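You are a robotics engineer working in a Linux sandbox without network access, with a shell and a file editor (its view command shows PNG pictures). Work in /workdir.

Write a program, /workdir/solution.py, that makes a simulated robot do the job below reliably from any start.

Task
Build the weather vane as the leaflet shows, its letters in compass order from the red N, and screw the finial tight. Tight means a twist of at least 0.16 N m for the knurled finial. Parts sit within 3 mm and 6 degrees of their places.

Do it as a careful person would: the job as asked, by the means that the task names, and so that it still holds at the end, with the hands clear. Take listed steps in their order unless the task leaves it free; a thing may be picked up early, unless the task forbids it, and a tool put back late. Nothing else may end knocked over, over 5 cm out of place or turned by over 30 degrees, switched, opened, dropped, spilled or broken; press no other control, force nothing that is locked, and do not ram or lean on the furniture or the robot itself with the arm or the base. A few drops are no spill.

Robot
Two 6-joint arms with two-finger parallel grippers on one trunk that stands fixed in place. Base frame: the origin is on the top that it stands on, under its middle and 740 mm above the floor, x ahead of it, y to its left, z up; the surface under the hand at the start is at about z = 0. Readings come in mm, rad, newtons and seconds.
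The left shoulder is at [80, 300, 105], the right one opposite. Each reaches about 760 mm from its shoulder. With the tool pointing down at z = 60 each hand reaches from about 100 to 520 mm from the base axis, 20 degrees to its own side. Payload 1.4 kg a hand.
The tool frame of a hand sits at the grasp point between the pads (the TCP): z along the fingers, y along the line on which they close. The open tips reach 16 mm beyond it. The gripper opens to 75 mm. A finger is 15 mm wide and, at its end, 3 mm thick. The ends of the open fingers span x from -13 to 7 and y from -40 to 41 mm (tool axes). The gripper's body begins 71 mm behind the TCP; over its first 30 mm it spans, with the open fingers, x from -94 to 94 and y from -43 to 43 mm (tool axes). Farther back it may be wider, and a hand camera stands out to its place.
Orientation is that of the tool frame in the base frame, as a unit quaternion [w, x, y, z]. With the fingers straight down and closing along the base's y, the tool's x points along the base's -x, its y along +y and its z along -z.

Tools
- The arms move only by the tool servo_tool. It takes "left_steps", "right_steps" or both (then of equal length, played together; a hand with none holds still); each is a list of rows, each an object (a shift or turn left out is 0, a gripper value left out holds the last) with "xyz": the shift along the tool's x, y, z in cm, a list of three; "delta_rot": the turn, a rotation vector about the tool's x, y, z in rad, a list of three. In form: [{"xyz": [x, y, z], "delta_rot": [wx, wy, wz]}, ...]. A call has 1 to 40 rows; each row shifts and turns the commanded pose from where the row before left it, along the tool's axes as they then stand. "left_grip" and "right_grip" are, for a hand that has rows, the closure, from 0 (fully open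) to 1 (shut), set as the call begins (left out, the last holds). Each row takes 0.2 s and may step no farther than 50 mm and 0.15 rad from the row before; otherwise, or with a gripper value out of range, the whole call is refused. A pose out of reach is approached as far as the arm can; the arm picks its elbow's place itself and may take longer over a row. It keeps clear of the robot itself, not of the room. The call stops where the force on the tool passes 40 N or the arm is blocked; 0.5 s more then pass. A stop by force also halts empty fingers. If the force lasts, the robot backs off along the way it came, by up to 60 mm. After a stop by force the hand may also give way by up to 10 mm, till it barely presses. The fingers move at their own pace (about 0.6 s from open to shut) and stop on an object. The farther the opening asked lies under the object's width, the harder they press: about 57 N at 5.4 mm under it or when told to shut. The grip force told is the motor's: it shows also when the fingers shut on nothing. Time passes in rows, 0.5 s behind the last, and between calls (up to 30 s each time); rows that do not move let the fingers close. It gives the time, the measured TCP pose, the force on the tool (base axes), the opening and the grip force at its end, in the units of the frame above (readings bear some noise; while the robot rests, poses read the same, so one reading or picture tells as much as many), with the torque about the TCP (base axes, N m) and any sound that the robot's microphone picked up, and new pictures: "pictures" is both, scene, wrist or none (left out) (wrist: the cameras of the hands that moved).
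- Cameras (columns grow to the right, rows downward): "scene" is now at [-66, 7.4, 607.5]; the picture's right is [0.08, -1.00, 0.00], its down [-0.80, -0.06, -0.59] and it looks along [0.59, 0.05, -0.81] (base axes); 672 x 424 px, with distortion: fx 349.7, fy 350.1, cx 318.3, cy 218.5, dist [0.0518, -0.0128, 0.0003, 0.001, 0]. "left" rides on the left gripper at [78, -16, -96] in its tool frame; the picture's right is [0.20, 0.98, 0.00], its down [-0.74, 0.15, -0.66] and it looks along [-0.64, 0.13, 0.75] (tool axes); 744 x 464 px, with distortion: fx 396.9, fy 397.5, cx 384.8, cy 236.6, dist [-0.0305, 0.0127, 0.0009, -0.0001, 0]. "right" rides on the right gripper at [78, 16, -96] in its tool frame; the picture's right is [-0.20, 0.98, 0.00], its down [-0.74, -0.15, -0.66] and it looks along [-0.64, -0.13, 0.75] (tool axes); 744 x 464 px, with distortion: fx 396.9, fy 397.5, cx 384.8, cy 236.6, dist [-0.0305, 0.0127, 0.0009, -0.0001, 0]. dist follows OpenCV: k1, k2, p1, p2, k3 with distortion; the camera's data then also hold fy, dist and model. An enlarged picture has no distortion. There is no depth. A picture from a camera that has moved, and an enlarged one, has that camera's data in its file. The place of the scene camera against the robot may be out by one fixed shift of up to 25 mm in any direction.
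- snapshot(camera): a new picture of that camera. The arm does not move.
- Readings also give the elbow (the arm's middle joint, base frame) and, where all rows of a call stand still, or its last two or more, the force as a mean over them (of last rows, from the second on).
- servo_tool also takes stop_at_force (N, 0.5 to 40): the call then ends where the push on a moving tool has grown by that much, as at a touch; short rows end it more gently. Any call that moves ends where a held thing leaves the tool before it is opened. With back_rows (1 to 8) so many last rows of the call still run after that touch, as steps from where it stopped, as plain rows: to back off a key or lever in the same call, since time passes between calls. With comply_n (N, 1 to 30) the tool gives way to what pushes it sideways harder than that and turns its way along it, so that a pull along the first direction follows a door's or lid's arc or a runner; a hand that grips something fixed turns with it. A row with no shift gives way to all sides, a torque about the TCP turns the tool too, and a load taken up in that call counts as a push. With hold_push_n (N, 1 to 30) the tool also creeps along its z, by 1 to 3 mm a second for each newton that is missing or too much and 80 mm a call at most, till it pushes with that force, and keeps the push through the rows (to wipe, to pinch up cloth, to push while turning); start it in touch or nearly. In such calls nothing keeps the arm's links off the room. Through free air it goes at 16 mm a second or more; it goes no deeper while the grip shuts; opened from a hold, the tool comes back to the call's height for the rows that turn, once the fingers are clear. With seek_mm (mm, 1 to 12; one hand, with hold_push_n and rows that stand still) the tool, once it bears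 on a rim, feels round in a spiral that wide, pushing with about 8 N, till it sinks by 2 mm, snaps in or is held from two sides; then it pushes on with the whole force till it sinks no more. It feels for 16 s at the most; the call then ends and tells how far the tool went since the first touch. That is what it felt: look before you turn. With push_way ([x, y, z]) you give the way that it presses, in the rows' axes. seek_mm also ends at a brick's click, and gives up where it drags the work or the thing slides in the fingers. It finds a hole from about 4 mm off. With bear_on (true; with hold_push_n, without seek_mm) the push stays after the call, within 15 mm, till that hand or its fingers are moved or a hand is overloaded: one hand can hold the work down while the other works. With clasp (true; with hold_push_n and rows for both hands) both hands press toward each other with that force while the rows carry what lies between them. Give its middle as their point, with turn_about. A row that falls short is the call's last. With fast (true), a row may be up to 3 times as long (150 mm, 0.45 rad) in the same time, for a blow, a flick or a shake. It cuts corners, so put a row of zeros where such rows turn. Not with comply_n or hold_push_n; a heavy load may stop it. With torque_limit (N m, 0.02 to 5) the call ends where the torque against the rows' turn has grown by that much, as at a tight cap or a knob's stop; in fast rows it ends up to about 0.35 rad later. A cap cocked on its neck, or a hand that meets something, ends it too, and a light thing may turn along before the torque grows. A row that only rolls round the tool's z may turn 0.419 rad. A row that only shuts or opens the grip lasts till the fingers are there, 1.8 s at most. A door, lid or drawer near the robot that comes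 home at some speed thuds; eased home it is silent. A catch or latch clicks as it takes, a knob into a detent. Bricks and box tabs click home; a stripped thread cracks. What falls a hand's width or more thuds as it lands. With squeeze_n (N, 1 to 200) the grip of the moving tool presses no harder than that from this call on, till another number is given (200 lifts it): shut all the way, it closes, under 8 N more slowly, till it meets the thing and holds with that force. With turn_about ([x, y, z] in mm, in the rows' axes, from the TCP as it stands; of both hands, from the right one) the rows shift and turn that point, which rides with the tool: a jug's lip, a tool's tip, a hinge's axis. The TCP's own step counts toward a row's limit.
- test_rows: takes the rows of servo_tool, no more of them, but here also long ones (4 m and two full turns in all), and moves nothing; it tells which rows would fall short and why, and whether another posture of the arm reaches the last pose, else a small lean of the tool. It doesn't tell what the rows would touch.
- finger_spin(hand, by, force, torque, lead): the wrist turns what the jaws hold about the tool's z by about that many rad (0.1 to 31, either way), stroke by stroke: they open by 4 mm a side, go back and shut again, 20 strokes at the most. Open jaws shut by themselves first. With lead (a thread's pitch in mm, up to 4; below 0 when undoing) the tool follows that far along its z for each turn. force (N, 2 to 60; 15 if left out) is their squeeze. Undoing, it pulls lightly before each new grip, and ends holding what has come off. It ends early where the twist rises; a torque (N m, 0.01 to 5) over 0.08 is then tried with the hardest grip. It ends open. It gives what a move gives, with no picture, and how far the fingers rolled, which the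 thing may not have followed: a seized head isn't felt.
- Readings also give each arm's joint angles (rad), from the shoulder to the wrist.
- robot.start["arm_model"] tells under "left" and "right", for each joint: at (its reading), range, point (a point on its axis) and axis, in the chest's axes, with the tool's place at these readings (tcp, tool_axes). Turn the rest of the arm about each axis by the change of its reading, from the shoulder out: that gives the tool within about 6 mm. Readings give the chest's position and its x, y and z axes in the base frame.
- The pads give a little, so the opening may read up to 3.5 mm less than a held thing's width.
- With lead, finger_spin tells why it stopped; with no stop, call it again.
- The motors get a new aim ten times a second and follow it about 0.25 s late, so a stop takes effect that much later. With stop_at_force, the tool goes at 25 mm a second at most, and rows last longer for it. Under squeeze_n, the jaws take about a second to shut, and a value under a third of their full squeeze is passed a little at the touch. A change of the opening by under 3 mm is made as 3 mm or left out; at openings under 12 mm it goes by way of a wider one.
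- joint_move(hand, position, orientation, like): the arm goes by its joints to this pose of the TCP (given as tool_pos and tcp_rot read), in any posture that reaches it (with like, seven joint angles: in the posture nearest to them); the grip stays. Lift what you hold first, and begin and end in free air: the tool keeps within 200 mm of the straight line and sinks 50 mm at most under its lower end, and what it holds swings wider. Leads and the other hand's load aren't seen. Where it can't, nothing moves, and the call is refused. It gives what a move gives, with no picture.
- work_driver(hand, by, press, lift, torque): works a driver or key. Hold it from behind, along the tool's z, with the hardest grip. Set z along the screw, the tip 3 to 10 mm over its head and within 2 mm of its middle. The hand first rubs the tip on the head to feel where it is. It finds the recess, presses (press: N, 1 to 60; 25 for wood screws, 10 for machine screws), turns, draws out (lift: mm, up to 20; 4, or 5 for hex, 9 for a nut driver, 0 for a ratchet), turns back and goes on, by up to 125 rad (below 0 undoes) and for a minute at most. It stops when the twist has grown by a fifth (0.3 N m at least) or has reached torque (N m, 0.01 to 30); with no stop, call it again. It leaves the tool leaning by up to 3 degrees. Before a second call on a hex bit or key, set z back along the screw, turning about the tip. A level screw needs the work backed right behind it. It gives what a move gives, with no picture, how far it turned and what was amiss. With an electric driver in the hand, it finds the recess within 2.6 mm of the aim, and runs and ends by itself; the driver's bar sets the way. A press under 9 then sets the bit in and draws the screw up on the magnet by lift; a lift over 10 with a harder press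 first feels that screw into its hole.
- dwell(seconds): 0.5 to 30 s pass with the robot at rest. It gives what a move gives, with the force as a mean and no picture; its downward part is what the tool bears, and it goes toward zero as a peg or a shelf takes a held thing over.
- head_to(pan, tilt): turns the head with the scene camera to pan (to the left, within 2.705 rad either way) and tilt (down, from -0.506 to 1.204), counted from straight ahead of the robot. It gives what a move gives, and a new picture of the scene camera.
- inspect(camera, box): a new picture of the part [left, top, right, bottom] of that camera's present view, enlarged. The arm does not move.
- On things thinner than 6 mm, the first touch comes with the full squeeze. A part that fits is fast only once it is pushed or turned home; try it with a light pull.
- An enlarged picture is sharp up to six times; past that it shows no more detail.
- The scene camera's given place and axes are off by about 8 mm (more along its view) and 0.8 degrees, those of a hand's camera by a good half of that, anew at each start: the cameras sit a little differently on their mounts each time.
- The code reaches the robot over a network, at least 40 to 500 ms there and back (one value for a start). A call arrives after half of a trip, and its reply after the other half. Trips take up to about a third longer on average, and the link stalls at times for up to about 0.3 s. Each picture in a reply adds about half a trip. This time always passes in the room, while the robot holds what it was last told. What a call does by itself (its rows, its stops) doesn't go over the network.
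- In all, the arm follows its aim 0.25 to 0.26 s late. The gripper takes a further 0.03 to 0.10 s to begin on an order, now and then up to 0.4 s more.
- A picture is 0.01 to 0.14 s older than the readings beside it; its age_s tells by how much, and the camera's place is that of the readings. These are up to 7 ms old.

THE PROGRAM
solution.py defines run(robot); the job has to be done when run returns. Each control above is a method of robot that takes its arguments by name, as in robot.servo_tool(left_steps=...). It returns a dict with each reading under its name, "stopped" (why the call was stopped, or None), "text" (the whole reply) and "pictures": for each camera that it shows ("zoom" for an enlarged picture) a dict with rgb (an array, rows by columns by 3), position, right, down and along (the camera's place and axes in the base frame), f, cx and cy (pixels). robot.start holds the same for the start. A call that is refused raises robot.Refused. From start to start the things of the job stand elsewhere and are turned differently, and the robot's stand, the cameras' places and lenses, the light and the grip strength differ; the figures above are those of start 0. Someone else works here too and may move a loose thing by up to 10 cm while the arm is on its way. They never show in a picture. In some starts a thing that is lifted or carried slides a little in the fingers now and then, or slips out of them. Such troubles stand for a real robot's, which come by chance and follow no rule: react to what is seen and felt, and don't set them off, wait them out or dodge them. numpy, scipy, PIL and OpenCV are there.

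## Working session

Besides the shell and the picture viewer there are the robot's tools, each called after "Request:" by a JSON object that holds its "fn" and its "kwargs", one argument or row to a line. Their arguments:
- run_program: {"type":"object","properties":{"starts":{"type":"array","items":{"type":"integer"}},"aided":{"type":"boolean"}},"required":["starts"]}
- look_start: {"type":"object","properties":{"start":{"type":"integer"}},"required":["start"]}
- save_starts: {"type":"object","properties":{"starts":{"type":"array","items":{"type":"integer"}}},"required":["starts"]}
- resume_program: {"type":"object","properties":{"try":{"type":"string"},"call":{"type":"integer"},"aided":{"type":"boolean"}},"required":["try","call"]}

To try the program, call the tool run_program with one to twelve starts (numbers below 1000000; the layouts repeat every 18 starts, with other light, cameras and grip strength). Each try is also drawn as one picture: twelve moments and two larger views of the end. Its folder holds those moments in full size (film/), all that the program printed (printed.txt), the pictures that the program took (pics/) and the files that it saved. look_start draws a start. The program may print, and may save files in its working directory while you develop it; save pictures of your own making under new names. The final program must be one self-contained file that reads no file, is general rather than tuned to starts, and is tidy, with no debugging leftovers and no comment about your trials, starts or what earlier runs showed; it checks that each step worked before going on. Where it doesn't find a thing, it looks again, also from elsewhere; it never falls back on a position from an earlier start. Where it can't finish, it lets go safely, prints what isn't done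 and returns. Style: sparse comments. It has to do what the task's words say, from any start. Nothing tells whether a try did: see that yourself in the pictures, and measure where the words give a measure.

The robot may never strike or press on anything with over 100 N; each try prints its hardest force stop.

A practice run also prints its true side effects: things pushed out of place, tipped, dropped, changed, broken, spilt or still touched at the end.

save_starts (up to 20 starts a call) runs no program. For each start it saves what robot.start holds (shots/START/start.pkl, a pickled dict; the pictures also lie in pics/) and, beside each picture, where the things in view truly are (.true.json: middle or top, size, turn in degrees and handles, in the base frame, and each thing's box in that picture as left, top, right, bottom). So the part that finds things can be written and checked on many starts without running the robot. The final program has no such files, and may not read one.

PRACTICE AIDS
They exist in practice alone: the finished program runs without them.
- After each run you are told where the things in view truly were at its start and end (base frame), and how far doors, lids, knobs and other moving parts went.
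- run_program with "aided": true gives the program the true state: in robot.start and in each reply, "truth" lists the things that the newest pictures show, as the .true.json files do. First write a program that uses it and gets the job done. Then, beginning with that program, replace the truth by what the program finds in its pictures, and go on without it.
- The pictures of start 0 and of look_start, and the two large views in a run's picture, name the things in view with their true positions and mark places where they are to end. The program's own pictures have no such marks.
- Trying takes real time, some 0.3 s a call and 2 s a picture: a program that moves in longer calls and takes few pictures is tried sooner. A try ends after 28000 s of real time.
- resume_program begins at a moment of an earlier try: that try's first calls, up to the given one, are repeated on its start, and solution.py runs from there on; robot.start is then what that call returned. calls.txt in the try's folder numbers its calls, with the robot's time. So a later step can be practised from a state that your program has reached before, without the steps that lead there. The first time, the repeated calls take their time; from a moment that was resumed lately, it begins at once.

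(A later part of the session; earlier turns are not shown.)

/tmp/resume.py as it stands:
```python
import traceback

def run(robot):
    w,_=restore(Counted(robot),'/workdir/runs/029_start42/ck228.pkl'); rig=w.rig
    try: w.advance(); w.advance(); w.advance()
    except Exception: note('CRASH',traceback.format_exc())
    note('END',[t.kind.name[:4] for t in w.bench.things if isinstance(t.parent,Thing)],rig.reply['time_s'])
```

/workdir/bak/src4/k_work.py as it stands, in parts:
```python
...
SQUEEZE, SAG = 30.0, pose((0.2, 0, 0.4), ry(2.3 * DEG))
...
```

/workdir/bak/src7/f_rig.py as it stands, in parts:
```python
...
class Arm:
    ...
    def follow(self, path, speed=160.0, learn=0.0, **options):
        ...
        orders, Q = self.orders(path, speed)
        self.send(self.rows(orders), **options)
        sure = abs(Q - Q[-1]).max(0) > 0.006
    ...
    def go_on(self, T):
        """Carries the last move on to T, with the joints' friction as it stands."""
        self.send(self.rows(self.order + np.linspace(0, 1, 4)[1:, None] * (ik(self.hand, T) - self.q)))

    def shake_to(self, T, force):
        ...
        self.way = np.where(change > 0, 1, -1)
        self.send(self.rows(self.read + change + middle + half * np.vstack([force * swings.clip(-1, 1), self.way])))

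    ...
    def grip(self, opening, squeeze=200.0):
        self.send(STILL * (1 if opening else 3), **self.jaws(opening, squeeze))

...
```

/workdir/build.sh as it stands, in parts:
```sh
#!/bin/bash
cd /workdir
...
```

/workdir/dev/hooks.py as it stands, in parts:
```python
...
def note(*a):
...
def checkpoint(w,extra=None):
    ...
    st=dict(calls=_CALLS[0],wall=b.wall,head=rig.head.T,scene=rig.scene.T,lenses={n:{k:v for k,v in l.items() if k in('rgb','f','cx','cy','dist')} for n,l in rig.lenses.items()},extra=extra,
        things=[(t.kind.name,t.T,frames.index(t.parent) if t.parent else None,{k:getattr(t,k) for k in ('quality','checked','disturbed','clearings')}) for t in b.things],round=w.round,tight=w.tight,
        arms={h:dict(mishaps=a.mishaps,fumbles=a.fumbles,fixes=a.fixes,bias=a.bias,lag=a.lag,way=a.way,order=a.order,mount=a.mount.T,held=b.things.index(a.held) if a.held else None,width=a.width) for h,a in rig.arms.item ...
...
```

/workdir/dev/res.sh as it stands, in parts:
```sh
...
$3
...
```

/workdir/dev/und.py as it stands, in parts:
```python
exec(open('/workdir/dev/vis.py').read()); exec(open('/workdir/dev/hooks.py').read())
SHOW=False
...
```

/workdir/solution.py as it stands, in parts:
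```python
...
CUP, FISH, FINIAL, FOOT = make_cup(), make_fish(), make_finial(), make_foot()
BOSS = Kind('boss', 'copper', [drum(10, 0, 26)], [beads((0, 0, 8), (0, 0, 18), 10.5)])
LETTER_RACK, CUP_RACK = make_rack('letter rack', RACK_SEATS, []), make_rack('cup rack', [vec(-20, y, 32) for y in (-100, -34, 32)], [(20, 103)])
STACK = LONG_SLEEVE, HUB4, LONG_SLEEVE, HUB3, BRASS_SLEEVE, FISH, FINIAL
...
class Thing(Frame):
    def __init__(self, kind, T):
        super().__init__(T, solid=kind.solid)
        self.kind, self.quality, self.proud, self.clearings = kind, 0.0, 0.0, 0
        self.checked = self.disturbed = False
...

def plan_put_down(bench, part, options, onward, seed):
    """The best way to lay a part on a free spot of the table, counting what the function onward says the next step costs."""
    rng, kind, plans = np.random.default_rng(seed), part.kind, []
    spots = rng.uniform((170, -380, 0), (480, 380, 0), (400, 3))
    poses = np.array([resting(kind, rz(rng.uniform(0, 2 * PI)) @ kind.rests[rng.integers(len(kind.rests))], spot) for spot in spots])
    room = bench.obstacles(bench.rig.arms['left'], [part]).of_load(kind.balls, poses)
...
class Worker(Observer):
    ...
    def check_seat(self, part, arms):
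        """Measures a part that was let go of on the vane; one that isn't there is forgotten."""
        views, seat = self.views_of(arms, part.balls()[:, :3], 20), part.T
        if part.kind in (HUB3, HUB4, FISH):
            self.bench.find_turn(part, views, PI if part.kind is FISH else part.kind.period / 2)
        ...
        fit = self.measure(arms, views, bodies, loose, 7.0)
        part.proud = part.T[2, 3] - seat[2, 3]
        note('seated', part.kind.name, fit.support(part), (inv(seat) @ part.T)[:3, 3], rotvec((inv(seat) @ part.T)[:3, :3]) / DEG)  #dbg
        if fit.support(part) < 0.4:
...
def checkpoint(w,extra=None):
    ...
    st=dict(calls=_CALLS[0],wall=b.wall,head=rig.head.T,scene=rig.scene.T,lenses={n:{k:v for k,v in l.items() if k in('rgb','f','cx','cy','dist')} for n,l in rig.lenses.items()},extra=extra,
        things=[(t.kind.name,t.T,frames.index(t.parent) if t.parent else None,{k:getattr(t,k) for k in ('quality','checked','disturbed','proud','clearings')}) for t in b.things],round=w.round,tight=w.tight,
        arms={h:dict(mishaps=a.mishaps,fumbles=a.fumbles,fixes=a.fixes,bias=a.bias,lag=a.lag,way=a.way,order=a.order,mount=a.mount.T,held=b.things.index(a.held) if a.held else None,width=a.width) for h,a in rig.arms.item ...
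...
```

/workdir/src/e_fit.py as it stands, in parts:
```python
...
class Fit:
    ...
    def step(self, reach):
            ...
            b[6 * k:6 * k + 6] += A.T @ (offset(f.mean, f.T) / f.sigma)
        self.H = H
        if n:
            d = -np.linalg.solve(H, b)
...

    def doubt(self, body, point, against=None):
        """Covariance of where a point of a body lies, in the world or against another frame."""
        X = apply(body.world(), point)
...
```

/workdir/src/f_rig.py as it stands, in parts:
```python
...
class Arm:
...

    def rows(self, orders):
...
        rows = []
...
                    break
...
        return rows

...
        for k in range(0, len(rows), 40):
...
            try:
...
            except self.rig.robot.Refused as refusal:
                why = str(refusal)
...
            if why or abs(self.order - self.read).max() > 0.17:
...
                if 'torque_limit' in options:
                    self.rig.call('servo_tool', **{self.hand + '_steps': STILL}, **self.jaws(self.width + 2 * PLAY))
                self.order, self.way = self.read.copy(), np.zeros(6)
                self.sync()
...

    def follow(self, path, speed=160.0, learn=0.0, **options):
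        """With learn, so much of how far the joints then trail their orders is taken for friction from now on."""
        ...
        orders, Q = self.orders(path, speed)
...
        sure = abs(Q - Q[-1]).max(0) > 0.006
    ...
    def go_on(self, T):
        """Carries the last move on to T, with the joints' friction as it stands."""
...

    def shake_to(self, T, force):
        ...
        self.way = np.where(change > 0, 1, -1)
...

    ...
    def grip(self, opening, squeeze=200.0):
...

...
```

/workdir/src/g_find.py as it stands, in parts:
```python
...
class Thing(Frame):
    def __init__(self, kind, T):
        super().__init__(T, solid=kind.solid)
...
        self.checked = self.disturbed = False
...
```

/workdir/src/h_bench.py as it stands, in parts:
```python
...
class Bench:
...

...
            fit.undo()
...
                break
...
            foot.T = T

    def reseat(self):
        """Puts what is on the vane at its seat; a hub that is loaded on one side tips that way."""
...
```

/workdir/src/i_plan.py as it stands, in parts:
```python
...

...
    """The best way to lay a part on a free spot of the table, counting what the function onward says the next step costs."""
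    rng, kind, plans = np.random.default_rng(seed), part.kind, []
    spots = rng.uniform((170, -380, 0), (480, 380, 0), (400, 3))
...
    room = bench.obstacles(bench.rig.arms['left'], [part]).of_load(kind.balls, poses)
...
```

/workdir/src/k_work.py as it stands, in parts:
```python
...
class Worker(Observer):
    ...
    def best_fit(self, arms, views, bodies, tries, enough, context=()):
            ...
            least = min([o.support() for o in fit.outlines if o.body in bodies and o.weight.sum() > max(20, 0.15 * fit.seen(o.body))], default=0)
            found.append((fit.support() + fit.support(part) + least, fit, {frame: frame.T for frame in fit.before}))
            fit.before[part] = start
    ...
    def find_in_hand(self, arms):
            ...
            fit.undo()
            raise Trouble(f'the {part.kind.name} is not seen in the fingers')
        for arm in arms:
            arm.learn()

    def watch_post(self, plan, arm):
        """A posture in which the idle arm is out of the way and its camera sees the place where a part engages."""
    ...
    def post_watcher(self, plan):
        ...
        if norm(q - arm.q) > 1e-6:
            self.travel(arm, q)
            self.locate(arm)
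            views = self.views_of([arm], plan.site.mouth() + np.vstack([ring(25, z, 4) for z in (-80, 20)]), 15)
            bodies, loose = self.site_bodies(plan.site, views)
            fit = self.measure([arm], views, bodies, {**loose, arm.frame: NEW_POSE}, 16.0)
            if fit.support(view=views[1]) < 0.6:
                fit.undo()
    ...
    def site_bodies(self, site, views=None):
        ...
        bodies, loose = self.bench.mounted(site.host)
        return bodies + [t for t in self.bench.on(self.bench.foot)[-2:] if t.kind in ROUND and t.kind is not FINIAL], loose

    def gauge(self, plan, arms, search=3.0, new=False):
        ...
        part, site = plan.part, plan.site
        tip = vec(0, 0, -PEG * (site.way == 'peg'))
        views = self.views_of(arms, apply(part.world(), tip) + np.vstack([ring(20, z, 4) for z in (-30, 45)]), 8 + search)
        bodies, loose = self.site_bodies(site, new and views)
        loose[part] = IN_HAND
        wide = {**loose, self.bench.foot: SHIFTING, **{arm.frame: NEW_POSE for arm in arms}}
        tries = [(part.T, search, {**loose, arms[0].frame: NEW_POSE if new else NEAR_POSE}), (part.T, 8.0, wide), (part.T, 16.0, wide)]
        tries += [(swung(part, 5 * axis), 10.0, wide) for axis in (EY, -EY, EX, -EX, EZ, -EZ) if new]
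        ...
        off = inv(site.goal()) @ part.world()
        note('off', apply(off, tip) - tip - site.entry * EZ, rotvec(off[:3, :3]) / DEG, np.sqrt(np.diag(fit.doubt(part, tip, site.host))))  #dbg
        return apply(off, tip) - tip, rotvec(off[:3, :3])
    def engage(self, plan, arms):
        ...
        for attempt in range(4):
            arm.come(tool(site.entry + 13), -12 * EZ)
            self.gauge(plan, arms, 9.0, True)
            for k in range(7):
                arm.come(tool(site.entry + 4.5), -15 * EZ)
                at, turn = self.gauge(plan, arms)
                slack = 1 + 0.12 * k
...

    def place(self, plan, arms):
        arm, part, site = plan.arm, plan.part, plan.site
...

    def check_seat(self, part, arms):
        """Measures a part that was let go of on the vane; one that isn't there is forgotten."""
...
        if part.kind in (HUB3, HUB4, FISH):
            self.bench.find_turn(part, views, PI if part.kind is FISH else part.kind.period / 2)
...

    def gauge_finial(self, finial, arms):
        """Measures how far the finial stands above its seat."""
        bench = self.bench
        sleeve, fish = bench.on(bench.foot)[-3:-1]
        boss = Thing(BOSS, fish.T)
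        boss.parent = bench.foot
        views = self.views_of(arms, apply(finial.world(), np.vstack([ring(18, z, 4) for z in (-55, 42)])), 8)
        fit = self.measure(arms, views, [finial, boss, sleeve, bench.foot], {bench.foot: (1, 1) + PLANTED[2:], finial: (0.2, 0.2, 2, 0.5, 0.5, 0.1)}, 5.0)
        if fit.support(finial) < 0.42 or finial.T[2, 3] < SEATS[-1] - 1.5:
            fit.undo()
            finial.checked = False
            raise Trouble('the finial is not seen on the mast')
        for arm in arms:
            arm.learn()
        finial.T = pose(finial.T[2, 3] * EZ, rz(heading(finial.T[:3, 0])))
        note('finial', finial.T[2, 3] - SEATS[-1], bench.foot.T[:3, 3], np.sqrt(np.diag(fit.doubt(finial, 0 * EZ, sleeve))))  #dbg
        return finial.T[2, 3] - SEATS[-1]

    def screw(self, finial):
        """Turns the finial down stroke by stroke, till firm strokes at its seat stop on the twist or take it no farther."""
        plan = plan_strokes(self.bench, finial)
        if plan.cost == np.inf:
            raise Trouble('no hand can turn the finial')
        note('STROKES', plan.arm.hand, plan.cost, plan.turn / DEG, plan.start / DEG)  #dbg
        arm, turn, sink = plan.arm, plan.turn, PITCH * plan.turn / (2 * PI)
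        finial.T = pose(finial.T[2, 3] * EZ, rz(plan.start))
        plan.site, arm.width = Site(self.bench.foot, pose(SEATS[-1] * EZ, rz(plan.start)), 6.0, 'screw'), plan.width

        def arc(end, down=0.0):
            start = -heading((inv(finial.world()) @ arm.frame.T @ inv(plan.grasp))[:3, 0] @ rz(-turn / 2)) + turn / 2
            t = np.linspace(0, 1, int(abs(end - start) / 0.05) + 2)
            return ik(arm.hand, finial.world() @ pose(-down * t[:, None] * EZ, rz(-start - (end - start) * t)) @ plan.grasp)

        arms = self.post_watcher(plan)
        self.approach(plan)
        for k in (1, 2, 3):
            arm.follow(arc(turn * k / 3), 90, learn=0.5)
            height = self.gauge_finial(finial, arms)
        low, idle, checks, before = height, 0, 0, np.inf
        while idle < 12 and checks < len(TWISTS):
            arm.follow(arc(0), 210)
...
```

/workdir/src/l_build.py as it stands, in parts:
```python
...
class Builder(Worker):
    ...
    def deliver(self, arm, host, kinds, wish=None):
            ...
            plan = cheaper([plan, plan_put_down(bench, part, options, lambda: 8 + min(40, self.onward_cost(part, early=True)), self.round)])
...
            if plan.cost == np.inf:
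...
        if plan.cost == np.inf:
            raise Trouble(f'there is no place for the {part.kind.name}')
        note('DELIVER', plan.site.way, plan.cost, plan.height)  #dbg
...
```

```bash
cd /workdir && cp -r src bak/src7 && cat > /tmp/e1.py <<'EOT'
exec(open('/workdir/dev/sub.py').read())
# ---- rows and chunks
s=open('/workdir/src/f_rig.py').read()
a=s.index("    def rows(self, orders):"); b=s.index("    def follow(self, path")
s=s[:a]+'''    def rows(self, orders):
        """Rows that take the commanded pose through joint orders, within the limits of a row, each with the order it ends at."""
        rows = []
        for start, end in zip([self.order, *orders], orders):
            for count in itertools.count(2):
                Q = np.linspace(start, end, count)
                T = fk(self.hand, Q)
                if np.max([np.divide(apart(A, B), (48, 0.145)) for A, B in zip(T, T[1:])]) <= 1:
                    break
            rows += [({'xyz': (d[:3, 3] / 10).round(9).tolist(), 'delta_rot': rotvec(d[:3, :3]).round(9).tolist()}, q)
                     for d, q in zip(inv(T[:-1]) @ T[1:], Q[1:])]
        return rows

    def send(self, orders, **options):
        rows = self.rows(orders)
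        for k in range(0, len(rows), 40):
            steps, ends = zip(*rows[k:k + 40])
            try:
                why = self.rig.call('servo_tool', **{self.hand + '_steps': list(steps)}, **options)['stopped']
            except self.rig.robot.Refused as refusal:
                why = str(refusal)
            self.order = ends[-1]
            if why or abs(self.order - self.read).max() > 0.17:
                note('STOP', why, self.order, self.read, self.rig.reply[self.hand + '_wrist_torque'], '' if why else self.rig.reply['text'][:300])  #dbg
                if 'torque_limit' in options:
                    self.rig.call('servo_tool', **{self.hand + '_steps': STILL}, **self.jaws(self.width + 2 * PLAY))
                self.order, self.way = self.read.copy(), np.zeros(6)
                self.sync()
                raise Stopped(f'the {self.hand} arm did not get where it was sent: {why or "it was held back"}')

'''+s[b:]
open('/workdir/src/f_rig.py','w').write(s)
sub('f',"self.send(self.rows(orders), **options)","self.send(orders, **options)")
sub('f',"self.send(self.rows(self.order + np.linspace(0, 1, 4)[1:, None] * (ik(self.hand, T) - self.q)))","self.send(self.order + np.linspace(0, 1, 4)[1:, None] * (ik(self.hand, T) - self.q))")
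sub('f',"self.send(self.rows(self.read + change + middle + half * np.vstack([force * swings.clip(-1, 1), self.way])))","self.send(self.read + change + middle + half * np.vstack([force * swings.clip(-1, 1), self.way]))")
sub('f',"self.send(STILL * (1 if opening else 3), **self.jaws(opening, squeeze))","self.send([self.order] * (1 if opening else 3), **self.jaws(opening, squeeze))")
# ---- plant
sub('h','''    def reseat(self):''','''    def plant(self):
        """Measures where the foot stands: a push on the mast may have moved it."""
        foot, found = self.foot, []
        view = self.rig.look('scene', apply(foot.T, ring(68, 8, 12)), 30)
        for search in (0, 30):
            fit = Fit([view], [foot], search, (3, 2, 1.2, 0.8), 300, others=self.things, loose={foot: SHIFTING})
            found.append((fit.support() * (fit.seen() > 100), foot.T))
            fit.undo()
            if found[-1][0] > 0.7:
                break
        support, T = max(found, key=lambda f: f[0])
        note('plant', [f[0] for f in found], fit.seen(), (T - foot.T)[:2, 3])  #dbg
        if support > 0.55:
            foot.T = T

    def reseat(self):''')
# ---- put down with tilt
sub('i','''def plan_put_down(bench, part, options, onward, seed):
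    """The best way to lay a part on a free spot of the table, counting what the function onward says the next step costs."""''',
'''def plan_put_down(bench, part, options, onward, seed, tilt=0.0):
    """The best way to lay a part on a free spot of the table, counting what the function onward says the next step costs."""''')
sub('i',"poses = np.array([resting(kind, rz(rng.uniform(0, 2 * PI)) @ kind.rests[rng.integers(len(kind.rests))], spot) for spot in spots])",
"poses = np.array([resting(kind, rz(a) @ rx(tilt) @ rz(b) @ kind.rests[rng.integers(len(kind.rests))], spot)\n                      for spot, (a, b) in zip(spots, rng.uniform(0, 2 * PI, (400, 2)))])")
sub('l','''        if plan.cost == np.inf:
            raise Trouble(f'there is no place for the {part.kind.name}')''','''        for tilt in (0.3, 0.7, 1.1, 1.5):
            if plan.cost == np.inf:
                plan = plan_put_down(bench, part, options, lambda: 0.0, self.round, tilt)
        if plan.cost == np.inf:
            raise Trouble(f'there is no place for the {part.kind.name}')''')
sub('g',"self.kind, self.quality, self.proud, self.clearings = kind, 0.0, 0.0, 0","self.kind, self.quality, self.clearings = kind, 0.0, 0")
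sub('dev/hooks.py',"'disturbed','proud','clearings'","'disturbed','clearings'")
sub('k',"        part.proud = part.T[2, 3] - seat[2, 3]\n","")
sub('k',"        views, seat = self.views_of(arms, part.balls()[:, :3], 20), part.T\n","        views = self.views_of(arms, part.balls()[:, :3], 20)\n        seat = part.T  #dbg\n")
sub('c',"BOSS = Kind('boss', 'copper', [drum(10, 0, 26)], [beads((0, 0, 8), (0, 0, 18), 10.5)])\n","")
EOT
python /tmp/e1.py; sed -n 1,22p src/a_kin.py; grep -n "BOSS" src/* dev/*.py | cut -c1-120
```

```text
"""Builds the weather vane: sleeves, hubs, letters, cups and fish go onto the mast, then the finial is screwed tight."""
import math
from collections import Counter

import numpy as np
import cv2
from scipy import ndimage
from scipy.spatial import ConvexHull, cKDTree
from scipy.spatial.transform import Rotation as Rot

EX, EY, EZ = np.eye(3)
PI, DEG = math.pi, math.pi / 180
SIDE = {'left': 1.0, 'right': -1.0}
OTHER = {'left': 'right', 'right': 'left'}


# ---------------------------------------------------------------- geometry (poses are 4x4, singly or in stacks)

def vec(*a):
    return np.array(a, float)


src/k_work.py:338:        boss = Thing(BOSS, fish.T)
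dev/hooks.py:34:ALLKINDS={k.name:k for k in [LONG_SLEEVE,BRASS_SLEEVE,HUB4,HUB3,CUP,FISH,FINIAL,FOOT,LETTER_RACK,CUP_RAC
```

```bash
cd /workdir && cat > /tmp/e2.py <<'EOT'
exec(open('/workdir/dev/sub.py').read())
sub('a',"import math\n","import itertools\nimport math\n")
sub('dev/hooks.py',"ALLKINDS={","BOSS = Kind('boss', 'copper', [drum(10, 0, 26)], [beads((0, 0, 8), (0, 0, 18), 10.5)])\nALLKINDS={")
sub('k',"found.append((fit.support() + fit.support(part) + least, fit,","found.append((fit.support() + fit.support(part) + least - 0.02 * min(len(found), 3), fit,")
sub('k','''            raise Trouble(f'the {part.kind.name} is not seen in the fingers')
        for arm in arms:
            arm.learn()
''','''            raise Trouble(f'the {part.kind.name} is not seen in the fingers')
        arm.learn()
        for watcher in arms[1:]:
            watcher.update()
''')
sub('k','''            self.travel(arm, q)
            self.locate(arm)
            views = self.views_of([arm], plan.site.mouth() + np.vstack([ring(25, z, 4) for z in (-80, 20)]), 15)
            bodies, loose = self.site_bodies(plan.site, views)
            fit = self.measure([arm], views, bodies, {**loose, arm.frame: NEW_POSE}, 16.0)
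''','''            self.travel(arm, q)
            self.locate(arm)
            views = self.views_of([arm], plan.site.mouth() + np.vstack([ring(25, z, 4) for z in (-80, 20)]), 15)
            bodies, loose = self.site_bodies(plan.site, views)
            fit = self.best_fit([arm], views, bodies, [(bodies[0].T, search, {**loose, arm.frame: NEW_POSE}) for search in (7.0, 16.0)], 0.7)
''')
sub('k',"[t for t in self.bench.on(self.bench.foot)[-2:] if t.kind in ROUND and t.kind is not FINIAL], loose","[t for t in self.bench.on(self.bench.foot)[-3:] if t.kind in ROUND], loose")
sub('k','''        tip = vec(0, 0, -PEG * (site.way == 'peg'))
        views =''','''        tip = vec(0, 0, -PEG * (site.way == 'peg'))
        if new:
            self.bench.plant()
        views =''')
sub('k',"        wide = {**loose, self.bench.foot: SHIFTING, **{arm.frame: NEW_POSE for arm in arms}}\n",
"        wide = {**loose, **{arm.frame: NEW_POSE if new or arm is arms[0] else NEAR_POSE for arm in arms}}\n")
sub('k','''            fit.undo()
            self.find_in_hand(arms)
            fit = self.measure(arms, views, [part] + bodies, wide, 12.0)
''','''            fit.undo()
            self.bench.plant()
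            self.find_in_hand(arms)
            fit = self.measure(arms, views, [part] + bodies, wide, 12.0)
''')
sub('k','''            arm.come(tool(site.entry + 13), -12 * EZ)
            self.gauge(plan, arms, 9.0, True)
''','''            arm.come(tool(site.entry + 13), -12 * EZ)
            for each in arms if attempt else []:
                self.locate(each)
            self.gauge(plan, arms, 9.0, True)
''')
s=open('/workdir/src/k_work.py').read()
a=s.index("    def place(self, plan, arms):"); b=s.index("    def check_seat(self")
s=s[:a]+'''    def lower(self, plan, arms, height):
        """Takes a part that has entered down in growing steps, and rocks it on where it binds."""
        arm, part, site = plan.arm, plan.part, plan.site
        step, stalls = 9.0, 0
        while height > plan.height + 1:
            goal = max(plan.height - 1.2, height - step)
            if site.way == 'slide':
                site.seat = pose(site.seat[:3, 3], rz(heading(part.world()[:3, 0]) - heading(site.host.world()[:3, 0])))
            if step < 9:
                arm.shake_to(site.goal(goal) @ inv(part.T), 1.2)
            else:
                arm.follow(arm.line(site.goal(goal) @ inv(part.T)), 40)
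            height = self.gauge(plan, arms, 5.0)[0][2]
            if height < goal + 3.5:
                height, step = min(height, goal + 1.2), min(50, 2.2 * step)
            elif stalls < 4:
                note('STALL', height, goal)  #dbg
                step, stalls = 6.0, stalls + 1
            elif height > 4:
                raise Trouble(f'the {part.kind.name} binds on its way down')
            else:
                return

    def place(self, plan, arms):
        arm, part, site = plan.arm, plan.part, plan.site
        height = self.engage(plan, arms)
        if site.way == 'screw':
            self.twist(arm, FIRST_STROKE, 1.5)
            seat = pose(height * EZ) @ site.seat
        else:
            self.lower(plan, arms, height)
            seat = site.seat @ SAG if site.way == 'peg' else site.seat
        self.let_go(arm, site.host, seat)
        part.checked = False
        self.check_seat(part, arms)

'''+s[b:]
a=s.index("    def gauge_finial(self")
s=s[:a]+'''    def gauge_finial(self, finial, arms):
        """Measures how far the finial stands above its seat."""
        bench = self.bench
        bench.plant()
        bodies = [finial, bench.on(bench.foot)[-3], bench.foot]
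        views = self.views_of(arms, apply(finial.world(), np.vstack([ring(18, z, 4) for z in (-65, 42)])), 10)
        loose = {bench.foot: PLANTED, finial: (0.2, 0.2, 2, 0.5, 0.5, 0.1)}
        wide = {**loose, **{arm.frame: NEW_POSE for arm in arms}}
        fit = self.best_fit(arms, views, bodies, [(finial.T, 5.0, loose), (finial.T, 10.0, wide), (finial.T, 24.0, wide)], 0.55)
        if fit.support(finial) < 0.42 or finial.T[2, 3] < SEATS[-1] - 1.5:
            fit.undo()
            finial.checked = False
            raise Trouble('the finial is not seen on the mast')
        for arm, view in zip(arms, views[1:]):
            if fit.support(finial, view=view) > 0.42:
                arm.learn()
            arm.update()
        finial.T = pose(finial.T[2, 3] * EZ, rz(heading(finial.T[:3, 0])))
        note('finial', finial.T[2, 3] - SEATS[-1], bench.foot.T[:3, 3])  #dbg
        return finial.T[2, 3] - SEATS[-1]

    def screw(self, finial):
        """Turns the finial down stroke by stroke, till firm strokes at its seat stop on the twist or take it no farther."""
        plan = plan_strokes(self.bench, finial)
        if plan.cost == np.inf:
            raise Trouble('no hand can turn the finial')
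        note('STROKES', plan.arm.hand, plan.cost, plan.turn / DEG, plan.start / DEG)  #dbg
        arm, turn, sink = plan.arm, plan.turn, PITCH * plan.turn / (2 * PI)
        finial.T = pose(finial.T[2, 3] * EZ, rz(plan.start))
        plan.site, arm.width = Site(self.bench.foot, pose(SEATS[-1] * EZ, rz(plan.start)), 6.0, 'screw'), plan.width

        def arc(end, down=0.0):
            start = -heading((inv(finial.world()) @ arm.frame.T @ inv(plan.grasp))[:3, 0] @ rz(-turn / 2)) + turn / 2
            t = np.linspace(0, 1, int(abs(end - start) / 0.05) + 2)
            return ik(arm.hand, finial.world() @ pose(-down * t[:, None] * EZ, rz(-start - (end - start) * t)) @ plan.grasp)

        arms = self.post_watcher(plan)
        self.approach(plan)
        for k in (1, 2, 3):
            arm.follow(arc(turn * k / 3), 90, learn=0.5)
            height = self.gauge_finial(finial, arms)
        low, idle, checks, stop = height, 0, 0, ''
        while idle < 12 and checks < len(TWISTS):
            arm.follow(arc(0), 210)
            height = self.gauge_finial(finial, arms)
            low, idle = (height, 0) if height < low - 0.25 else (low, idle)
            if height < 1.2 or height < 2.2 and (idle > 3 or 'torque' in stop):
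                stop = self.stroke(arm, arc, min(turn, 0.6) if checks else turn, 0.5, FIRM_GRIP, TWISTS[checks])
                checks, idle = checks + ('torque' in stop or idle > 1 and not stop), idle + 1
                continue
            for _ in range(int(np.clip((height - 0.7) / sink, 1, 4))):
                idle += 1
                stop = self.stroke(arm, arc, turn, sink + (1.5 if idle > 5 and height > 6 else 0.5), LIGHT_GRIP, TWISTS[0])
                if stop:
                    break
                finial.T = shifted(finial.T, -sink * EZ)
        arm.follow(arc(0), 210)
        height = self.gauge_finial(finial, arms)
        self.back_off(arm)
        if checks < len(TWISTS) or height > 1.0:
            raise Trouble(f'the finial stays {height:.1f} mm above its seat')

    def stroke(self, arm, arc, turn, down, squeeze, twist):
        """Grips the finial, swings it round and lets go; tells what, if anything, stopped the swing."""
        if apart(arm.frame.T, fk(arm.hand, arc(0)[-1]))[1] > 0.2:
            arm.follow(arc(0), 210)
        arm.grip(0, squeeze)
        note('gripped', arm.opening, self.rig.reply[arm.hand + '_wrist_torque'], self.rig.reply[arm.hand + '_ft_force'])  #dbg
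        if abs(arm.opening - arm.width + 1) > 2:
            arm.grip(arm.width + 2 * PLAY)
            raise Trouble('the fingers missed the finial')
        try:
            arm.follow(arc(turn, down), 160 if squeeze == LIGHT_GRIP else 100, torque_limit=twist)
        except Stopped as stop:
            return str(stop)
        note('stroke', squeeze, self.rig.reply[arm.hand + '_wrist_torque'], self.rig.reply[arm.hand + '_ft_force'], (arm.order - arm.read) * 1000, self.rig.reply.get('sound'))  #dbg
        arm.grip(arm.width + 2 * PLAY)
        return ''
'''
open('/workdir/src/k_work.py','w').write(s)
sub('k',", np.sqrt(np.diag(fit.doubt(part, tip, site.host))))  #dbg",")  #dbg")
s=open('/workdir/src/e_fit.py').read()
s=s[:s.index("\n    def doubt(self")]
open('/workdir/src/e_fit.py','w').write(s.replace("        self.H = H\n",""))
EOT
python /tmp/e2.py; grep -n "\.H\b\|doubt" src/* ; ./build.sh && python -c "import solution"; grep CHECKPOINT runs/029_start45/log.txt | awk '{print $5}' | tr '\n' ' '; grep -E " (TROUBLE|STOP|PLAN|END) " runs/029_start45/log.txt | cut -c1-130
```

```text
41 43 46 48 51 53 95 151 181 213 216 238 284 300 317 366 382 437 453 510 571 634 751 764 777 790 803 816 829 171s c53 i16 PLAN long sleeve right slide 7.39 18 0 0
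214s c95 i30 PLAN four-way hub right slide 9.46 14.6 0 0
256s c134 i46 STOP None [1.29 -0.23 2.08 0.42 -0.08 -0.08] [1.3 -0.31 2.01 0.21 -0.11 -0.06] (-0.11 0.1 0)
257s c135 i46 TROUBLE the right arm did not get where it was sent: None
318s c181 i68 PLAN wind cup right lay 11.5 6 0 0
338s c197 i73 TROUBLE the fingers missed the wind cup
374s c216 i76 PLAN wind cup right lay 12.5 6 0 0
412s c238 i83 PLAN east letter left peg 4.38 6 0 0
488s c284 i101 PLAN west letter left peg 8.44 6 0 120
523s c300 i108 PLAN west letter left peg 7.18 6 0 60
570s c317 i115 PLAN west letter left peg 3.93 6 0 0
679s c366 i145 PLAN north letter left peg 8.49 6 0 90
729s c382 i151 PLAN north letter left peg 4.44 6 0 0
837s c437 i186 PLAN south letter left peg 8.79 6 0 -105
882s c453 i193 PLAN south letter left peg 4.9 6 0 0
979s c510 i228 PLAN long sleeve left slide 3.4 18 13.8 0
1046s c571 i247 PLAN three-way hub left slide 6.94 14.6 0 0
1100s c617 i264 STOP None [-1.11 -0.69 2.26 0.76 0.16 0.17] [-1.1 -0.76 2.17 0.53 0.2 0.15] (0.04 0.2 0.04)
1101s c618 i264 TROUBLE the left arm did not get where it was sent: None
1304s c735 i366 TROUBLE the three-way hub does not go in
1329s c751 i367 TROUBLE there is no place for the three-way hub
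1344s c764 i368 TROUBLE there is no place for the three-way hub
1358s c777 i369 TROUBLE there is no place for the three-way hub
1372s c790 i370 TROUBLE there is no place for the three-way hub
1384s c803 i371 TROUBLE there is no place for the three-way hub
1394s c816 i372 TROUBLE there is no place for the three-way hub
1406s c829 i373 TROUBLE there is no place for the three-way hub
1407s c829 i373 END there is no place for the three-way hub 1222.3
```

```bash
cd /workdir && cat > /tmp/e3.py <<'EOT'
exec(open('/workdir/dev/sub.py').read())
sub('k',"checks, idle = checks + ('torque' in stop or idle > 1 and not stop), idle + 1","checks, idle = checks + ('torque' in stop or not stop and idle > (1 if height < 0.5 else 4)), idle + 1")
EOT
python /tmp/e3.py; dev/res.sh 029_start45 95 "" "w.advance()"
```

```text
029_start45
```

Request:
{"fn": "resume_program", "kwargs": {
  "try": "029_start45",
  "call": 95
}}

```text
start 45: the program ran to its end; ended at 287 s after 55 calls; force stops 0; side effects: none; picture: runs/031_start45/film.png
truly, at the start (base frame, mm): weather vane foot middle [154.0, 71.0, 126.0], turned -67.0 degrees; long sleeve middle [186.0, 230.0, 25.0], turned 58.0 degrees; four-way hub middle [327.0, 151.0, 11.0], turned -154.0 degrees; north letter middle [443.0, 287.0, 44.0], turned 82.0 degrees; east letter middle [316.0, 303.0, 44.0], turned 82.0 degrees; south letter middle [506.0, 278.0, 44.0], turned 82.0 degrees; west letter middle [379.0, 295.0, 44.0], turned 82.0 degrees; long sleeve middle [406.0, 69.0, 25.0], turned 135.0 degrees; three-way hub middle [501.0, -134.0, 11.0], turned 8.0 degrees; wind cup middle [452.0, -61.0, 9.0], turned -10.0 degrees; wind cup middle [241.0, -58.0, 9.0], turned 138.0 degrees; wind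 cup middle [348.0, -76.0, 9.0], turned 143.0 degrees; brass sleeve middle [402.0, -190.0, 20.0], turned 133.0 degrees; copper fish pointer middle [488.0, -409.0, 9.0], turned 42.0 degrees; knurled finial middle [504.0, 32.0, 14.0], turned -146.0 degrees; letter rack middle [409.0, 271.0, 16.0], turned 82.0 degrees
truly, at the end (base frame, mm): weather vane foot middle [154.0, 71.0, 126.0], turned -67.0 degrees; long sleeve middle [154.0, 72.0, 55.0], turned 10.0 degrees; four-way hub middle [154.0, 72.0, 91.0], turned 171.0 degrees; north letter middle [443.0, 287.0, 44.0], turned 82.0 degrees; east letter middle [316.0, 303.0, 44.0], turned 82.0 degrees; south letter middle [506.0, 278.0, 44.0], turned 82.0 degrees; west letter middle [379.0, 295.0, 44.0], turned 82.0 degrees; long sleeve middle [406.0, 69.0, 25.0], turned 135.0 degrees; three-way hub middle [501.0, -134.0, 11.0], turned 8.0 degrees; wind cup middle [452.0, -61.0, 9.0], turned -10.0 degrees; brass sleeve middle [402.0, -190.0, 20.0], turned 133.0 degrees; copper fish pointer middle [488.0, -409.0, 9.0], turned 42.0 degrees; knurled finial middle [504.0, 32.0, 14.0], turned -146.0 degrees; letter rack middle [409.0, 271.0, 16.0], turned 82.0 degrees; wind cup rack middle [443.0, -301.0, 22.0], turned -91.0 degrees
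```

```bash
cd /workdir && dev/rg.sh 031 0 99 'review|CHECKPOINT|locate' | cut -c1-190
```

```text
c95 i0 PLAN four-way hub right slide 9.46 14.6 0 0
c95 i0 post left 0 
c99 i1 measure ((four-w (0.84/506 0.88/334))) ([0.08 1.33 -0.56 0.51] [-0.12 -0.04 0.03 0.26])
c102 i2 measure ((four-w (0.83/486 0.86/296))) ([-0.8 0.18 -0.55 0.84] [0.26 -0.09 -0.38 0.61])
c102 i3 pick miss [-0.11 0.28 0.28]
c104 i3 width 14.2 [-1.55 -1.93 -1.04]
c107 i3 measure ((four-w (0.86/442 0.79/184))) ([-0.74 0.36 -2.66 0.39] [-2.32 -0.07 -1.77 0.76])
c107 i4 DELIVER slide 3.43 0
c107 i4 post left 0 
c111 i5 plant (0.9) 680.6 [-0.09 -0.06]
c113 i5 measure ((four-w (0.90/304 0.68/188)) (foot (1.00/93 0.92/127)) (long s (0.00/0 0.00/0))) ([0.86 4.32 -0.47 0.87] [0.35 0.08 0 0] [-0.18 -0.17 0.11 0.38])
c113 i6 measure ((four-w (0.90/304 0.68/188)) (foot (1.00/93 0.92/127)) (long s (0.00/0 0.00/0))) ([0.86 4.32 -0.47 0.87] [0.35 0.08 0 0] [-0.18 -0.17 0.11 0.38])
c113 i7 measure ((four-w (0.90/304 0.68/188)) (foot (1.00/93 0.92/127)) (long s (0.00/0 0.00/0))) ([0.86 4.32 -0.47 0.87] [0.35 0.08 0 0] [-0.18 -0.17 0.11 0.38])
c113 i8 measure ((four-w (0.90/304 0.66/188)) (foot (1.00/93 0.92/127)) (long s (0.00/0 0.00/0))) ([0.89 4.34 -0.5 0.83] [0.36 0.08 0 0] [-2.41 -0.17 -0.31 5.22])
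c113 i9 measure ((four-w (0.90/304 0.68/188)) (foot (1.00/93 0.92/127)) (long s (0.00/0 0.00/0))) ([0.84 4.29 -0.43 0.91] [0.34 0.08 0 0] [2.01 -0.17 0.74 4.7])
c113 i10 off [-0.86 -0.61 7.96] [0.15 -1.83 0.06]
c116 i10 measure ((four-w (0.97/328 0.73/184)) (foot (1.00/69 0.95/100)) (long s (0.00/0 0.00/0))) ([-0.83 -0.32 0.05 0.21] [-0.06 -0.04 -0 0] [0.03 0.07 0.02 0.05])
c116 i11 off [1 -3.76 4.22] [-0.25 -0.02 0.75]
c119 i11 measure ((four-w (0.95/317 0.71/184)) (foot (1.00/69 0.96/98)) (long s (0.00/0 0.00/0))) ([-0.55 0.39 -0.03 0.2] [0.01 0.01 -0 0] [-0.01 0.04 0.01 0.02])
c119 i12 off [-0.26 -2.23 3.45] [-0.17 -0.03 0.27]
c122 i12 measure ((four-w (0.95/317 0.71/192)) (foot (1.00/72 0.93/105)) (long s (0.00/0 0.00/0))) ([0.52 -0.34 0.39 0.27] [0.16 0.03 0 0] [-0.01 0.11 0.03 0.27])
c122 i13 off [-0.39 0.27 4.76] [0.13 -0.13 -0.14]
c125 i13 measure ((four-w (0.97/311 0.68/184)) (foot (1.00/75 0.96/99)) (long s (0.00/0 0.00/0))) ([-0.18 0.18 -0.05 0.19] [0.08 0.04 0 0] [-0.06 -0.04 0.09 0.09])
c125 i14 off [0.21 0.3 -7.28] [0.07 -0.07 -0.18]
c128 i14 measure ((four-w (0.95/301 0.78/178)) (foot (0.98/108 0.96/93)) (long s (0.00/0 0.00/0))) ([-0.36 -0.59 -0.68 0.15] [-0.18 -0.06 -0 0] [0.06 0.01 -0.05 0.15])
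c128 i15 off [0.48 0.31 -16] [0.1 0.16 0.02]
c131 i15 measure ((four-w (0.96/292 0.71/168)) (foot (0.94/209 0.94/122)) (long s (0.00/0 0.00/0))) ([0.12 0.09 -1.29 0.23] [0.04 -0.01 0 0] [0.03 -0.09 -0.03 0.31])
c131 i16 off [-0.18 0.45 -35.1] [-0 0.19 -0.24]
c134 i16 measure ((four-w (0.94/277 0.71/161)) (foot (0.98/212 0.98/135)) (long s (0.70/73 0.00/0))) ([0.68 -0.39 0.59 0.34] [-0.04 -0.06 0 0] [0.01 -0.12 -0.03 0.43])
c134 i17 off [-0.17 0.63 -76.6] [0.09 0.2 -0.13]
c137 i17 measure ((four-w (0.88/265 0.87/162)) (foot (0.93/190 0.95/129)) (long s (0.65/106 0.75/40))) ([-0.34 -2.74 0.73 0.51] [-0.16 0.02 -0 0] [-0.77 0.26 1.27 0.53])
c137 i18 measure ((four-w (0.88/269 0.88/163)) (foot (0.94/193 0.95/129)) (long s (0.65/106 0.75/40))) ([-0.38 -3 0.63 0.71] [-0.17 0.02 0 0] [-0.89 0.21 1.47 0.47])
c137 i19 measure ((four-w (0.88/269 0.88/163)) (foot (0.94/193 0.95/129)) (long s (0.65/106 0.75/40))) ([-0.38 -2.99 0.63 0.71] [-0.17 0.02 0 0] [-0.89 0.21 1.47 0.47])
c137 i20 off [-0.17 0.27 -122.5] [0.2 1.46 0.46]
c137 i20 STALL 49.5 44.5
c140 i20 measure ((four-w (0.89/260 0.87/160)) (foot (0.93/181 0.94/105)) (long s (0.75/90 0.88/73))) ([0.14 -0.72 1.18 0.45] [-0.17 0.11 0 0] [-0.25 -0.15 0.59 0.68])
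c140 i21 off [0.73 0.22 -134] [-0.02 -1.67 -0.54]
c143 i21 measure ((four-w (0.89/261 0.91/167)) (foot (0.94/194 0.95/82)) (long s (0.64/71 0.91/92))) ([0.27 -0.58 -0.6 0.2] [0.07 -0.05 0 0] [0.19 -0.09 0.24 0.61])
c143 i22 measure ((four-w (0.90/255 0.89/160)) (foot (0.94/192 0.95/82)) (long s (0.63/71 0.92/92))) ([-0.05 -0.39 -0.7 0.84] [0.09 -0.04 0 0] [0.29 -0.04 0.11 0.82])
c143 i23 measure ((four-w (0.91/255 0.89/160)) (foot (0.94/192 0.95/82)) (long s (0.63/71 0.92/92))) ([-0.05 -0.38 -0.69 0.83] [0.09 -0.04 0 0] [0.29 -0.04 0.11 0.82])
c143 i24 off [0.16 0.48 -146.7] [0.58 -0.21 -0.26]
c146 i24 measure ((four-w (0.89/277 0.82/162)) (foot (0.94/215 0.77/190)) (long s (0.55/31 0.89/97))) ([1.04 -0.56 -0.4 0.99] [-0.21 0.07 0 0] [-0.14 0.06 -0.08 0.25])
c146 i25 measure ((four-w (0.89/277 0.84/167)) (foot (0.94/217 0.78/190)) (long s (0.54/31 0.88/98))) ([1.15 -0.58 -0.49 1.06] [-0.2 0.07 0 0] [-0.14 0.04 -0.06 0.17])
c146 i26 measure ((four-w (0.88/277 0.84/166)) (foot (0.94/218 0.82/190)) (long s (0.55/31 0.88/98))) ([1.17 -0.64 -0.49 1.08] [-0.22 0.07 0 0] [-0.18 0.04 -0.02 0.15])
c146 i27 off [-0.36 0.46 -172.1] [-0.44 0.4 0.49]
c150 i27 turn four-way hub 0.84 288.4 85
c150 i27 measure ((four-w (0.88/484 0.89/303)) (foot (0.93/312 0.85/36))) ([-0.16 0.55 -0.9 0.74] [-0.03 0.49 -0.19 0.55] [0.19 -0.05 0 0])
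c150 i28 seated four-way hub 0.89 [-0.49 -0.04 -0.19] [-0.03 0.49 0.58]
c150 i28 END (long four) 285.9
```

```bash
cd /workdir && ./build.sh && cat dev/why.py; cat dev/p1.py | head -30; cat dev/par.sh; (timeout 500 python dev/p2.py 16 0 > /tmp/a.txt 2>&1 &); timeout 500 python dev/p2.py 17 7; sleep 5; cat /tmp/a.txt
```

```text
def why(b,part,without=()):
    g=grasps_of(part.kind); tool=((part.world()@g.symmetries)[:,None]@g.T).reshape(-1,4,4); W=np.tile(g.width,len(g.symmetries))
    for arm in b.rig.arms.values():
        k=tool[:,2,2]<0.2; n0=k.sum()
        rc=reach_cost(arm,[tool[k],backed(tool[k],BACK),shifted(tool[k],LIFT*EZ)]); T=tool[k][np.isfinite(rc)]; w=W[k][np.isfinite(rc)]; rc=rc[np.isfinite(rc)]
        if not len(T): print('  ',arm.hand,n0,'none in reach'); continue
        def gap(wo):
            ob=b.obstacles(arm,[part]+wo,alone=True)
            return np.min([ob.of_arm(arm.hand,ik(arm.hand,P),w+2*PLAY) for P in (T,backed(T,BACK/2),backed(T,BACK),shifted(T,LIFT*EZ))],0)
        G=gap(list(without)); vane=[t for t in b.things if t.parent]; G2=gap(vane); G3=gap([t for t in b.things if t is not b.foot])
        print('  ',arm.hand,n0,'reach',len(T),'free',(G>0.5).sum(),f'best gap {G.max():.1f}','| bare vane',(G2>0.5).sum(),f'{G2.max():.1f}','| only foot',(G3>0.5).sum(),f'{G3.max():.1f}', 'mincost',rc[G>0.5].min() if (G>0.5).any() else '')
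exec(open('/workdir/dev/vis.py').read())
KINDS={k.name:k for k in [LONG_SLEEVE,BRASS_SLEEVE,HUB4,HUB3,CUP,FISH,FINIAL,FOOT,LETTER_RACK,CUP_RACK,LEAFLET]+LETTERS}
class FA:
    def __init__(s,h): s.hand=h; s.held=None; s.fixes=[0]; s.q=PARK[h]; s.mount=Frame(pose((78,-16*SIDE[h],-96)))
    def margin(s,q): return joint_margin(q)
    def shyness(s,T): return np.zeros(T.shape[:-2])
    balls=Arm.balls
class FR: arms={h:FA(h) for h in SIDE}; scene=Frame(pose((-66,7,607)))
def load(k):
    wall,cam,L=pickle.load(open(f'sv/found{k}.pkl','rb')); b=Bench(FR); b.wall=wall
    b.things=[Thing(KINDS[n],T) for n,T,q in L]; b.foot=b.things[0]; return b
def desc(p):
    if p.arm is None: return 'NONE'
    T=p.part.world()@p.symmetry@p.grasp; U=p.site.goal(p.height)@p.grasp
    f=lambda T:f"lean {math.degrees(math.acos(-T[2,2])):.0f} q {np.round(ik(p.arm.hand,T),1)}"
    return f"{p.arm.hand[0]} c {p.cost:.1f} w {p.width:.0f} h {p.height:.0f} | {f(T)} | {f(U)}"
if __name__=='__main__':
  for k in map(int,sys.argv[1:]):
    b=load(k); print(k,b.foot.T[:3,3]); z=COLLAR; done=[]
    for kind in (LONG_SLEEVE,HUB4,'L',LONG_SLEEVE,HUB3,'C',BRASS_SLEEVE,FISH,FINIAL):
        if kind in 'LC' if isinstance(kind,str) else False:
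            hub=done[-1]; n=4 if kind=='L' else 3
            for j,kk in enumerate(LETTERS if kind=='L' else [CUP]*3):
                c=[t for t in b.things if t.kind is kk and t.parent is None]
                if not c: continue
                t0=time.time(); part=c[0]; res=[]
                for S in turns(12):
                    p=plan_transfer(b,part,[Site(hub,S@pose((SOCKET_R,0,HUB_HEIGHT)),PEG)]); res.append(p)
                print('  ',kk.name,f'{time.time()-t0:.1f}s',' '.join(f'{p.cost:.0f}' for p in res),desc(min(res,key=lambda p:p.cost)))
                b.things.remove(part)
#!/bin/bash
# par.sh script args...: splits args over two processes
s=$1; shift; a=(); b=(); i=0
for x in "$@"; do if ((i++%2)); then b+=($x); else a+=($x); fi; done
cd /workdir; python3 $s "${a[@]}" > /tmp/pa.txt 2>&1 & python3 $s "${b[@]}" > /tmp/pb.txt 2>&1; wait; cat /tmp/pa.txt /tmp/pb.txt
17 [243.  -8.] 32s lonR7 fouL9 >finR11 wesL5 norL5 T30/30(2) easL5 T90/90(8) souL4 lonR3!h14 thrR5 winR11 T-60/-60(6) winR10 >winR19 T60/60(6) winL8 braR3 >fisR36 fisR11!h13 finR5 | l 9.0 90deg lean50
7 [ 376. -103.] 29s lonR7 fouR9! >winR13 souL5 T30/30(2) wesL4 norL7 T-90/-90(2) easL7 lonL4h14 thrL6! winR3 winL9 T60/120(7) T60/60(6) winR10 braR2 fisR6 >finL14 finL6 | r 9.0 96deg lean50
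```

```bash
cd /workdir && sleep 45; cat /tmp/a.txt; pgrep -fa p2.py
```

```text
16 [139. 137.] 104s lonR7! >fouL18 fouR9! >fisL8 easL5 T45/135(6) T0/90(inf) wesL4 T60/90(10) norL5 T-80/-120(10) T-45/-45(3) souL4 lonR3!h14 >thrL13 thrR5! T40/60(7) >fisR14 >fisR14 >fisR14 >fisR14 >fisR14 >fisR14 >fisR14 >fisR14 >fisR14 >fisR14 >fisR14 >fisR14 >fisR14 >fisR14 T0/15(inf) winR11! >winR19 T0/-105(inf) winR9! NONE:wind  braR4! fisR4! NONE:finia | r 12.8 60deg lean50
9651 timeout 500 python dev/p2.py 16 0
```

```bash
cd /workdir && cat /tmp/a.txt | tail -1; ls shots/16 shots/16/pics 2>/dev/null | head; python - <<'EOT'
import pickle,numpy as np
for k in range(18):
    wall,cam,L=pickle.load(open(f'/workdir/sv/found{k}.pkl','rb'))
    print(k,L[0][1][:2,3].round(),end=' | ')
wall,cam,L=pickle.load(open(f'/workdir/sv/found16.pkl','rb'))
print()
for n,T,q in L: print(n,T[:3,3].round(),T[2,:3].round(2),round(q,2))
EOT
```

```text
16 [139. 137.] 104s lonR7! >fouL18 fouR9! >fisL8 easL5 T45/135(6) T0/90(inf) wesL4 T60/90(10) norL5 T-80/-120(10) T-45/-45(3) souL4 lonR3!h14 >thrL13 thrR5! T40/60(7) >fisR14 >fisR14 >fisR14 >fisR14 >fisR14 >fisR14 >fisR14 >fisR14 >fisR14 >fisR14 >fisR14 >fisR14 >fisR14 >fisR14 T0/15(inf) winR11! >winR19 T0/-105(inf) winR9! NONE:wind  braR4! fisR4! NONE:finia | r 12.8 60deg lean50
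shots/16:
pics
start.pkl

shots/16/pics:
000_left.json
000_left.png
000_left.true.json
000_right.json
000_right.png
0 [395.  93.] | 1 [382.  16.] | 2 [220.  79.] | 3 [335.  31.] | 4 [ 519. -133.] | 5 [342.  32.] | 6 [235. -16.] | 7 [ 376. -103.] | 8 [291.  97.] | 9 [154.  72.] | 10 [195.  18.] | 11 [356.  38.] | 12 [184. 118.] | 13 [308. 105.] | 14 [ 251. -113.] | 15 [550. -86.] | 16 [139. 137.] | 17 [243.  -8.] | 
foot [139. 137.   0.] [0. 0. 1.] 0.9
leaflet [553. 497.  15.] [ 0. -0.  1.] 0.78
cup rack [ 475. -119.   -0.] [0. 0. 1.] 0.87
letter rack [390. 459.  -0.] [0. 0. 1.] 0.85
north letter [426. 444.  32.] [-0.06  0.    1.  ] 0.7
west letter [362. 436.  31.] [-0.03 -0.03  1.  ] 0.66
east letter [299. 428.  30.] [-0.03 -0.03  1.  ] 0.65
south letter [490. 453.  31.] [-0.06 -0.05  1.  ] 0.61
long sleeve [328. 288.   0.] [0. 0. 1.] 0.95
long sleeve [428. 226.   0.] [0. 0. 1.] 0.94
four-way hub [210. 378.  -0.] [0. 0. 1.] 0.76
fish pointer [588. 167.   3.] [-0.07  0.01  1.  ] 0.8
brass sleeve [330.   3.   0.] [0. 0. 1.] 0.94
finial [522.  60.  14.] [ 1. -0. -0.] 0.71
wind cup [ 283. -216.    7.] [0.21 0.98 0.03] 0.79
wind cup [397.  89.   7.] [0.19 0.98 0.02] 0.69
three-way hub [347. 158.  -0.] [0. 0. 1.] 0.66
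wind cup [ 629. -105.   10.] [-0.05 -0.99 -0.14] 0.57
```

Request:
{"fn": "look_start", "kwargs": {
  "start": 16
}}

```text
time_s: 0.0
left_tool_pos: [186.2, 629.4, 109.3]
left_tcp_rot: [-0.005, -0.008, 1.0, 0.002]
left_ft_force: [-0.6, -0.1, 0.4]
left_wrist_torque: [-0.01, 0.0, 0.01]
left_gripper_width: 74.9
left_grip_force: 0.0
left_joint angles: [-1.089, 0.387, 0.0, 1.424, 1.332, 1.581, -1.073]
left_elbow: [115.1, 405.9, 349.0]
right_tool_pos: [398.4, -294.9, 122.1]
right_tcp_rot: [-0.01, 0.004, 1.0, 0.005]
right_ft_force: [0.5, 0.0, -0.4]
right_wrist_torque: [-0.02, -0.03, 0.0]
right_gripper_width: 74.9
right_grip_force: 0.1
right_joint angles: [0.009, 0.454, 0.0, 1.283, 1.426, 1.56, 0.016]
right_elbow: [196.0, -298.8, 342.0]
chest position: [0.1, -0.1, 104.9]
chest axes: [[1.0, 0.0, 0.0], [0.0, 1.0, 0.0], [0.0, 0.0, 1.0]]
head pan, tilt: [0.433, 1.002]
pictures: runs/032_start16/pics/000_scene.png, runs/032_start16/pics/000_right.png, runs/032_start16/pics/000_left.png
```

View /workdir/runs/032_start16/pics/000_scene.png

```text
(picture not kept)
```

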